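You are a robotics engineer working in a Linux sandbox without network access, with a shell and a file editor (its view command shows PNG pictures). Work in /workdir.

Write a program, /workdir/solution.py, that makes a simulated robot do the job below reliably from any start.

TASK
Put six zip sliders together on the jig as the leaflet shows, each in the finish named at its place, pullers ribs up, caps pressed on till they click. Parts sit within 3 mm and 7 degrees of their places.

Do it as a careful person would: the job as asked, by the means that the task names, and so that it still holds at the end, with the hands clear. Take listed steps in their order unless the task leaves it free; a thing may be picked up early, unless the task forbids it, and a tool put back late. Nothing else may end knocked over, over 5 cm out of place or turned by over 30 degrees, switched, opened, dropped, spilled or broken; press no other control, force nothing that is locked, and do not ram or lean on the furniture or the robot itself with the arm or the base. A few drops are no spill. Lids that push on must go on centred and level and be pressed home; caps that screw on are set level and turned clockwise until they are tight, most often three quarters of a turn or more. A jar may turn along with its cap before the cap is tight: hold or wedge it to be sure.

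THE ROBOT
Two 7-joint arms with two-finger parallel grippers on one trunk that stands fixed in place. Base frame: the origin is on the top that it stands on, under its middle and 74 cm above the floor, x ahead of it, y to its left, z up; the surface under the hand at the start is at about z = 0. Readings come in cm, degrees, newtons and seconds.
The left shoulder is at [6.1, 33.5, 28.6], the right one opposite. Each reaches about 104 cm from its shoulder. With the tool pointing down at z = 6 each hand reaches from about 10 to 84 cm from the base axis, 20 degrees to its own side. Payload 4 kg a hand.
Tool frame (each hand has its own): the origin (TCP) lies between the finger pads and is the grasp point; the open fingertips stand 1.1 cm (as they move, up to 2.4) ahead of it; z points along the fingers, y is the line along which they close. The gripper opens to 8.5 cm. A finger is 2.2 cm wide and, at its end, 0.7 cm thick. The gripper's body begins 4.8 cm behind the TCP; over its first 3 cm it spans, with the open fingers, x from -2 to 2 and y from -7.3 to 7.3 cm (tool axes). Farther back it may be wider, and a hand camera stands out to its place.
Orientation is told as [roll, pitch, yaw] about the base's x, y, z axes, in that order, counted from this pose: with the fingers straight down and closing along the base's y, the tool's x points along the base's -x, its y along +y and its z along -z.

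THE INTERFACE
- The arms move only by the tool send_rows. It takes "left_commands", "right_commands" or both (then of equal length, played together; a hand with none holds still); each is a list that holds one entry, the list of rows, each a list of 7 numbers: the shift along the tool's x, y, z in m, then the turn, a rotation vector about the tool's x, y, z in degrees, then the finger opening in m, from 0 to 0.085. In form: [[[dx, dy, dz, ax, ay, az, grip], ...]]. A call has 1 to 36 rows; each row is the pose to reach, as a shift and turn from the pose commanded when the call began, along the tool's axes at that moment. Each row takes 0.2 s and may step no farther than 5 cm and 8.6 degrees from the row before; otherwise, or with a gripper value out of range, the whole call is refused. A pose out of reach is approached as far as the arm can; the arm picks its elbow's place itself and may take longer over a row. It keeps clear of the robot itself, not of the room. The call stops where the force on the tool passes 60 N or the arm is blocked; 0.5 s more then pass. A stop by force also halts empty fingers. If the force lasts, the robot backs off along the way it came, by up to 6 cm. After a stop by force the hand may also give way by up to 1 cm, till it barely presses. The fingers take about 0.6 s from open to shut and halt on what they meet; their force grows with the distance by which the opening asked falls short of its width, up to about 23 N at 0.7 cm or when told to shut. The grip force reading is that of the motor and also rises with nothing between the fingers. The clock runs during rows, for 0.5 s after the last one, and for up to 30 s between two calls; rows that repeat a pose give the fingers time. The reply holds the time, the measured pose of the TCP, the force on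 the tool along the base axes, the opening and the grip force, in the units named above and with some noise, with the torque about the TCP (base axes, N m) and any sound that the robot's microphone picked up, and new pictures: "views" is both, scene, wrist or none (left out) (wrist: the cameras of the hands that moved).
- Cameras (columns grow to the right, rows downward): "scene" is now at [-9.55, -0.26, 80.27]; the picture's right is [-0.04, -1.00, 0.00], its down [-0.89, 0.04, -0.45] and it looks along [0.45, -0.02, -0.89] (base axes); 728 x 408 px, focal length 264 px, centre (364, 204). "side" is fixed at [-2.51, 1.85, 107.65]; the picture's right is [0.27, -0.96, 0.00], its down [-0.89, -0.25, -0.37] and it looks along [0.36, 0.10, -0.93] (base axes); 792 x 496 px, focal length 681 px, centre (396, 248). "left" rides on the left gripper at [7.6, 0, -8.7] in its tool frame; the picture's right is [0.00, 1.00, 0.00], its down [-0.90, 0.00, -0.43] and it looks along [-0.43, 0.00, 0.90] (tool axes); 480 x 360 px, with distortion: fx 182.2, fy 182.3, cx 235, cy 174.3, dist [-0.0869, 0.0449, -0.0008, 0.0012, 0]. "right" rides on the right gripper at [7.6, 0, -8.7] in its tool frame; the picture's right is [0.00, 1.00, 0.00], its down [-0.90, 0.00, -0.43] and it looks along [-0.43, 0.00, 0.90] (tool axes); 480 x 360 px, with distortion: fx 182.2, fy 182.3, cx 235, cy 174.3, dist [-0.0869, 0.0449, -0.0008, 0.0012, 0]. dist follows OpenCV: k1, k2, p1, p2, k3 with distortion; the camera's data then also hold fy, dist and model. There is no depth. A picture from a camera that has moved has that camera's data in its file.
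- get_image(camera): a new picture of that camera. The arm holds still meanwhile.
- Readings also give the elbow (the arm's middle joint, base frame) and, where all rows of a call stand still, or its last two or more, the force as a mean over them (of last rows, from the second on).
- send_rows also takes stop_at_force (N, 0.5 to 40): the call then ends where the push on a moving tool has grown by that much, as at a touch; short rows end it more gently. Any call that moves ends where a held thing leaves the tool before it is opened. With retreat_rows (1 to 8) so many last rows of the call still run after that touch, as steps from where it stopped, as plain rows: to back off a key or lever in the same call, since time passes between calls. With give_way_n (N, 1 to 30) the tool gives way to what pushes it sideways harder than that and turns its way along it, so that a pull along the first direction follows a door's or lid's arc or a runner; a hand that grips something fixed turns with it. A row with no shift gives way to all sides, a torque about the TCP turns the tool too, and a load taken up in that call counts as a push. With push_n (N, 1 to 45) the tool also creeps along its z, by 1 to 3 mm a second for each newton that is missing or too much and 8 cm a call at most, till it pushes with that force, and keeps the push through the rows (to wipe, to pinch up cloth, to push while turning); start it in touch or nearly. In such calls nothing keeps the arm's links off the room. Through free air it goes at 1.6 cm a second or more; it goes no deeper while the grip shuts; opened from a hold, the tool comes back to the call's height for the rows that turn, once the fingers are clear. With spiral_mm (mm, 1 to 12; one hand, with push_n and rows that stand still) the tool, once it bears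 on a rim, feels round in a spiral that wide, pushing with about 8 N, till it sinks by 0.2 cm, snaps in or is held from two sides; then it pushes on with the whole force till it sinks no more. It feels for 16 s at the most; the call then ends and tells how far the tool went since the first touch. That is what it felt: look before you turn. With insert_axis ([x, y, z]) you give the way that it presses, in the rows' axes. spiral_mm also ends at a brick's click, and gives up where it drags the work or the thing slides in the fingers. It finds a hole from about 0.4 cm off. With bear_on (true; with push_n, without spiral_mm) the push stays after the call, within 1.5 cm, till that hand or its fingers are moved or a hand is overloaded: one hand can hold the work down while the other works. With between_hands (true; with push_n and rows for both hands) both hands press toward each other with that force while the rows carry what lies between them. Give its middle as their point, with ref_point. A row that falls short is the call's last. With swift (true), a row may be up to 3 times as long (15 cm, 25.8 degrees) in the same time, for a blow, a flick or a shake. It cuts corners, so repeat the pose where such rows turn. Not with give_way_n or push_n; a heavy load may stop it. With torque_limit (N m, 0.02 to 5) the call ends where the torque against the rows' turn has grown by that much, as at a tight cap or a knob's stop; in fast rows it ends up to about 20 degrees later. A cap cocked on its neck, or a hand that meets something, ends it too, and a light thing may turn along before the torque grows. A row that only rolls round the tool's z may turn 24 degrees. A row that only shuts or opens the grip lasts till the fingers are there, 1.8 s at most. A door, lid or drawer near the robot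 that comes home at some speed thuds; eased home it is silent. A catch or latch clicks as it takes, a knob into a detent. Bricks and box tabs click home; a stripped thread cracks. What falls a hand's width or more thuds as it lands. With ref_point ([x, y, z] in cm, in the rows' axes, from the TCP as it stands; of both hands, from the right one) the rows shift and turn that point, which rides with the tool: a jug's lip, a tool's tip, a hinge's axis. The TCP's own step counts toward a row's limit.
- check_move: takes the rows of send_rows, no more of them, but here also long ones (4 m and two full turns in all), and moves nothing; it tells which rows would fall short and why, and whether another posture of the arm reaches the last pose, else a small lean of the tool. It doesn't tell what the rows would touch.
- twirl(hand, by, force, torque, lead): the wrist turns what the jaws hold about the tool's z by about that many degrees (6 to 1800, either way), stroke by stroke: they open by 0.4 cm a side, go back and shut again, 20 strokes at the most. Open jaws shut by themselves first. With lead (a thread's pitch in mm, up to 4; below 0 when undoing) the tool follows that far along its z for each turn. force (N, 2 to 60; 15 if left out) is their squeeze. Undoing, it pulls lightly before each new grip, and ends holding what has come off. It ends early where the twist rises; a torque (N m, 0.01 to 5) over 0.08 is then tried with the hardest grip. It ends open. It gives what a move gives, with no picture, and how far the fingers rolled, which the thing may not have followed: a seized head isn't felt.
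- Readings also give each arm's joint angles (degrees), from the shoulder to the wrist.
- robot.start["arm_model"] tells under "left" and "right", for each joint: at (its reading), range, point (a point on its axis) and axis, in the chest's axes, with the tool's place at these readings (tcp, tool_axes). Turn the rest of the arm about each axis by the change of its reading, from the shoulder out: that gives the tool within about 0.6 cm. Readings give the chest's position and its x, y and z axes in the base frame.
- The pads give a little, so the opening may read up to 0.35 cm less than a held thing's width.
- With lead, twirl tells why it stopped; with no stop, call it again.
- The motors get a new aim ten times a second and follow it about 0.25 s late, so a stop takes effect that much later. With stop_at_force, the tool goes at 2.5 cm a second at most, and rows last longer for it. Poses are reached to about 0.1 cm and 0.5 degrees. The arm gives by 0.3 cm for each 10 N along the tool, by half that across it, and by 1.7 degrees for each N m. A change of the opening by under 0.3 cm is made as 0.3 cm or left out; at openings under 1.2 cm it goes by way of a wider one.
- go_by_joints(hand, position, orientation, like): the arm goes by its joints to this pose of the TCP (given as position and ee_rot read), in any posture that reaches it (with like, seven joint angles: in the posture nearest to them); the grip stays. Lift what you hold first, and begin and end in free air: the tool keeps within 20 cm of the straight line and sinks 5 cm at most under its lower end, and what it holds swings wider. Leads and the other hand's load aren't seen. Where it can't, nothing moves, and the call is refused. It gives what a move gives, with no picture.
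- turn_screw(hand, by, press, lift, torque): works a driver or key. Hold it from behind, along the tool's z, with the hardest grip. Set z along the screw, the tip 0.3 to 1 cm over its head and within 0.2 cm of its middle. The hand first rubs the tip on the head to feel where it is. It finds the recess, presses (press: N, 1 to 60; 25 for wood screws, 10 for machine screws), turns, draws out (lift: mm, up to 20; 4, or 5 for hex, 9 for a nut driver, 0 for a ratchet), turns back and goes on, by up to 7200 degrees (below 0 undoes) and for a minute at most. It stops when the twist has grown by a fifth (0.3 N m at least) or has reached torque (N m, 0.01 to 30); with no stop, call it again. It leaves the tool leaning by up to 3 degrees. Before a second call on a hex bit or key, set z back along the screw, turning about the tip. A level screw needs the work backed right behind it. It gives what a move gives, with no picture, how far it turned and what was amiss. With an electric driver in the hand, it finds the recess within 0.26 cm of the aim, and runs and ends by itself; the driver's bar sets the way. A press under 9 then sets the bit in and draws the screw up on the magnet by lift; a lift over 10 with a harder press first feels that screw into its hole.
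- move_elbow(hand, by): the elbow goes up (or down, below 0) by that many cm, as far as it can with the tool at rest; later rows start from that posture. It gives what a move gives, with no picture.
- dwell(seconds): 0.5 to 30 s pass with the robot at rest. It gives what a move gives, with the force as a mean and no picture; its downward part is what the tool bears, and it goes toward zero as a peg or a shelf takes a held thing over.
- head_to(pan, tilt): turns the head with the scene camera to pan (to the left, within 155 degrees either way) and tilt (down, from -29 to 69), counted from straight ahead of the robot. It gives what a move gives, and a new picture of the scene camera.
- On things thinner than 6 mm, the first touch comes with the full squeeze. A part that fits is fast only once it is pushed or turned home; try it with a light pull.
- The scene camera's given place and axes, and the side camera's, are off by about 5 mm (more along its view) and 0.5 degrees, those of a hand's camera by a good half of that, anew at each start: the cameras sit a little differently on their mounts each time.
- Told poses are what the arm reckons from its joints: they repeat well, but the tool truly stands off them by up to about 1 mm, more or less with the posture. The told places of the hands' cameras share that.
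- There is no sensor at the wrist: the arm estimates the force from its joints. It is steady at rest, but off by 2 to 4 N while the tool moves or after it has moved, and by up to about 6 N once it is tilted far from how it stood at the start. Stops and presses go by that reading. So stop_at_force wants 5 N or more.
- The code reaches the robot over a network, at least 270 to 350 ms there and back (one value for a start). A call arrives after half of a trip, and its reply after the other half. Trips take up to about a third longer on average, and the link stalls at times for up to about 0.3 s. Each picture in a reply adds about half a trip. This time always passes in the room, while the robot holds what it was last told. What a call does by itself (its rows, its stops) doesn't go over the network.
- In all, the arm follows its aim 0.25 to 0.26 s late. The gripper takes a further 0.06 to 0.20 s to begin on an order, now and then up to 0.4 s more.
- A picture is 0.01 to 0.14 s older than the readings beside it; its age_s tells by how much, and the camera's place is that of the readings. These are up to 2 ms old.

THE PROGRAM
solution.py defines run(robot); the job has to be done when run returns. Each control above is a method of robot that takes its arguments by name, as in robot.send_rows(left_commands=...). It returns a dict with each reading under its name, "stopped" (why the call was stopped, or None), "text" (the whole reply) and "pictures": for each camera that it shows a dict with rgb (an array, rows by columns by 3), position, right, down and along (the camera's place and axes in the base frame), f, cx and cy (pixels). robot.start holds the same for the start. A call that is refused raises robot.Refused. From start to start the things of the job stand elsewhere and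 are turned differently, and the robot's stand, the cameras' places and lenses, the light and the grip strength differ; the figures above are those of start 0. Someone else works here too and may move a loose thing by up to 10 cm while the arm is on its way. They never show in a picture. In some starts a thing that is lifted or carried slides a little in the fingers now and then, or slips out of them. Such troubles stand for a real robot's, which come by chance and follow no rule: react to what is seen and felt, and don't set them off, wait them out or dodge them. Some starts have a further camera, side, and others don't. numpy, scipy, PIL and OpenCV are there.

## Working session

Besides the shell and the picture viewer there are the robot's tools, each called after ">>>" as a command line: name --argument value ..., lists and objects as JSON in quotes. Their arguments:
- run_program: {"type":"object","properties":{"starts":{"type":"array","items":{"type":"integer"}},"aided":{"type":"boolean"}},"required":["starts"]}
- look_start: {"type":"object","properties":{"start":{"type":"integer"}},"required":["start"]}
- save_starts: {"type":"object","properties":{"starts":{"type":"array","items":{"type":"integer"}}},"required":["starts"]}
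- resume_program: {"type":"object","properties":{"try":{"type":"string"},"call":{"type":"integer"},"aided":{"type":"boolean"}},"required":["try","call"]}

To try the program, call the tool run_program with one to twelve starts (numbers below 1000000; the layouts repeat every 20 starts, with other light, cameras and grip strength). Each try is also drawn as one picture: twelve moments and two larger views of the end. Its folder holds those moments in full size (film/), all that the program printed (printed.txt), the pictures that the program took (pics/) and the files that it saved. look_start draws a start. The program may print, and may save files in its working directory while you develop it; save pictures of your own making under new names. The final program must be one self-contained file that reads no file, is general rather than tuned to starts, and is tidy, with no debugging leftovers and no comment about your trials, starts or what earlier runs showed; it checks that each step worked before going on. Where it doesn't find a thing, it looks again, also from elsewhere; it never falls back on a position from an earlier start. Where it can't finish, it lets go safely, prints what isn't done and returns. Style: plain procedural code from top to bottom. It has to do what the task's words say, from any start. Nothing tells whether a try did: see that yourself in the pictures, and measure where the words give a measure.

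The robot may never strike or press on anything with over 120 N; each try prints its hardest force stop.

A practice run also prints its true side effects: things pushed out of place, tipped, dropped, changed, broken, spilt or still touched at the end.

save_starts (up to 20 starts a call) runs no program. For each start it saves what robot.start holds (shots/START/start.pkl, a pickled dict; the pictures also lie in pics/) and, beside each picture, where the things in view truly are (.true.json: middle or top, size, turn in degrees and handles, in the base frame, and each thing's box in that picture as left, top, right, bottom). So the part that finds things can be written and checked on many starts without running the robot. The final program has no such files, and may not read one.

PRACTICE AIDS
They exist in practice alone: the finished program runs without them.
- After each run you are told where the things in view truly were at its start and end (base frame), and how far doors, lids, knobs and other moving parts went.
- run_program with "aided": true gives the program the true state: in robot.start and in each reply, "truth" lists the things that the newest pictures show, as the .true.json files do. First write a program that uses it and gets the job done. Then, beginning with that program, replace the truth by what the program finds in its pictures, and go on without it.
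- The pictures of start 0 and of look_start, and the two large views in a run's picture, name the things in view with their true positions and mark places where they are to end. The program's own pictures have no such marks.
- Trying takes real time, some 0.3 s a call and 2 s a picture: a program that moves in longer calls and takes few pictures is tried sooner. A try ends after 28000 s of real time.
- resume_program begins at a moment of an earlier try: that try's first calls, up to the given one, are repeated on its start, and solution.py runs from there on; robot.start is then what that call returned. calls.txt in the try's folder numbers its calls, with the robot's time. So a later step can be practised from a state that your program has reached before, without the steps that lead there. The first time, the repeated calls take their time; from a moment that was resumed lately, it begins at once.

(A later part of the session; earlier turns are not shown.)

View /tmp/ends_far.png

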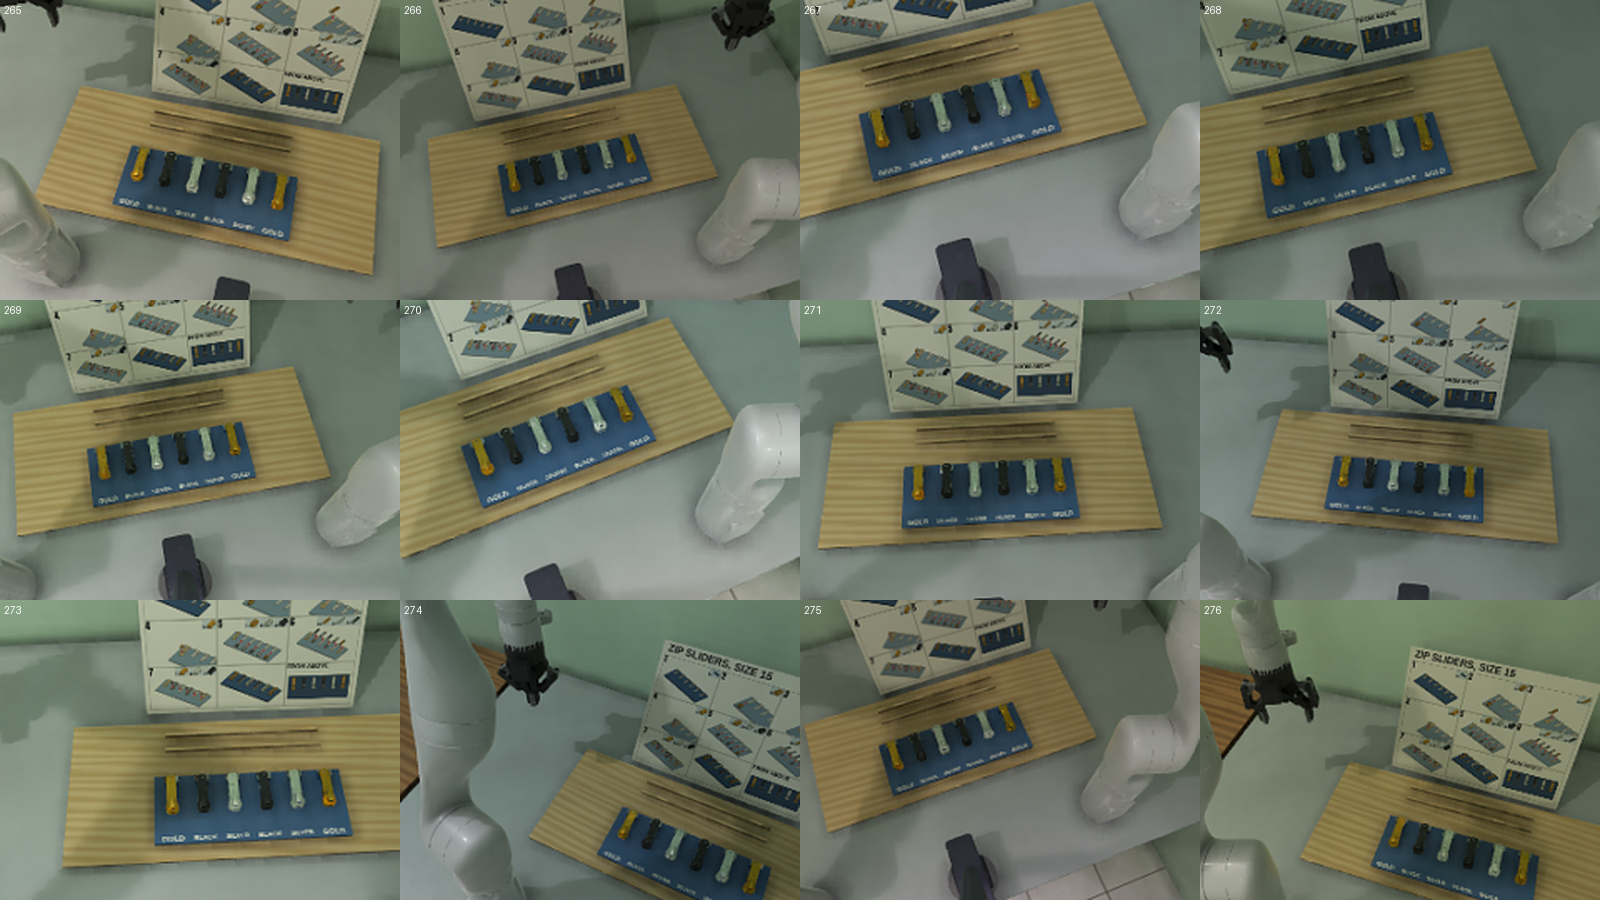

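View /tmp/ends_wrist.png

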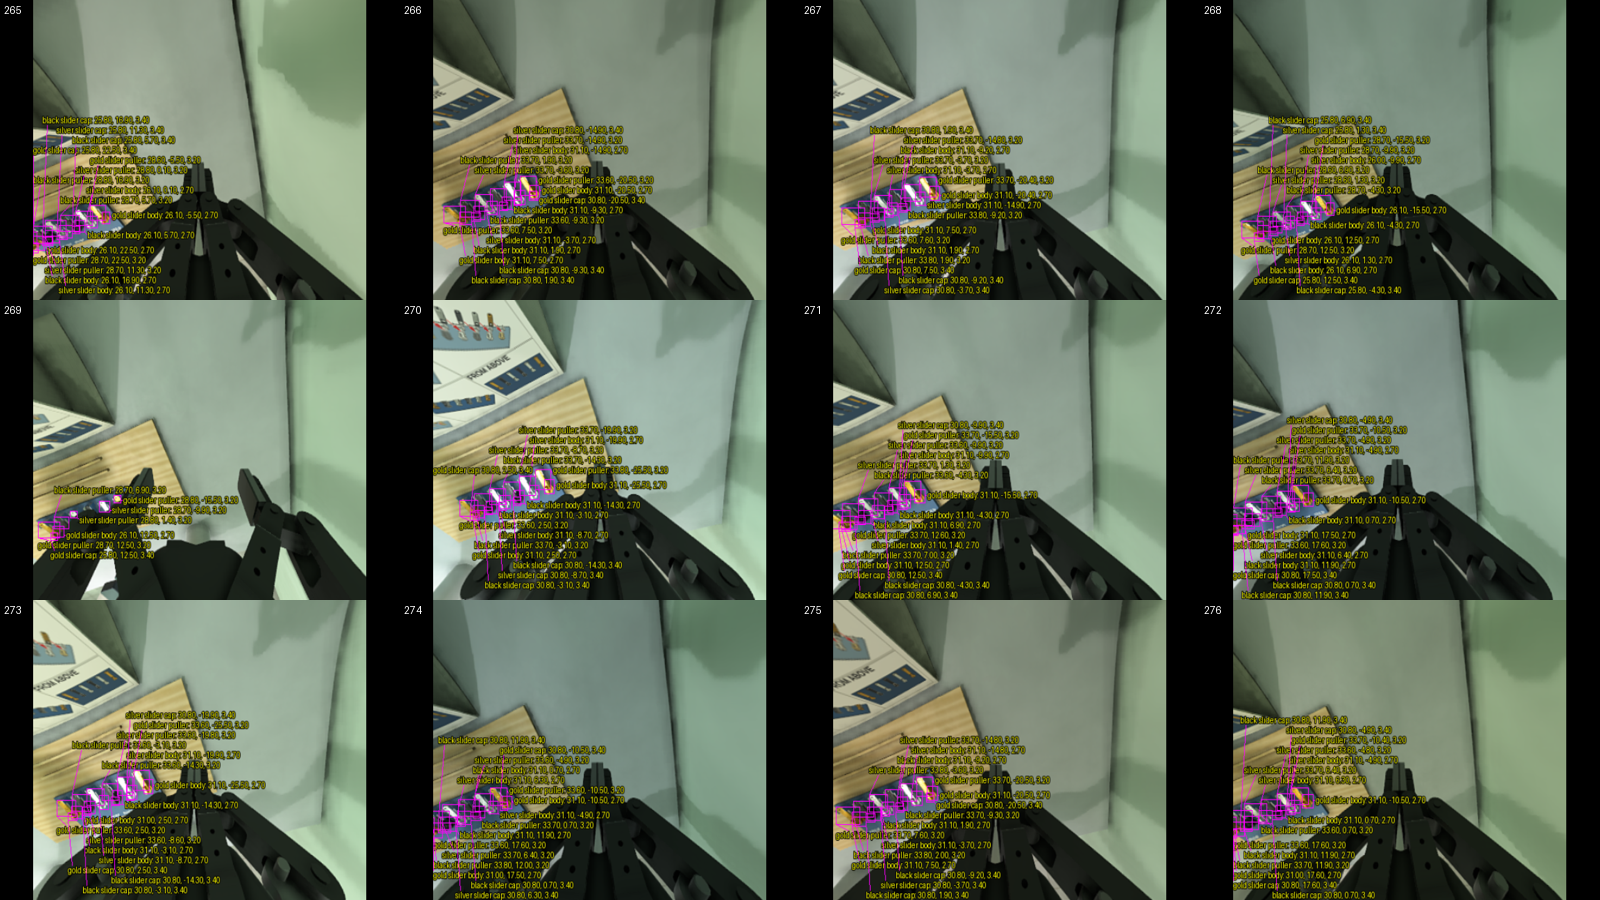

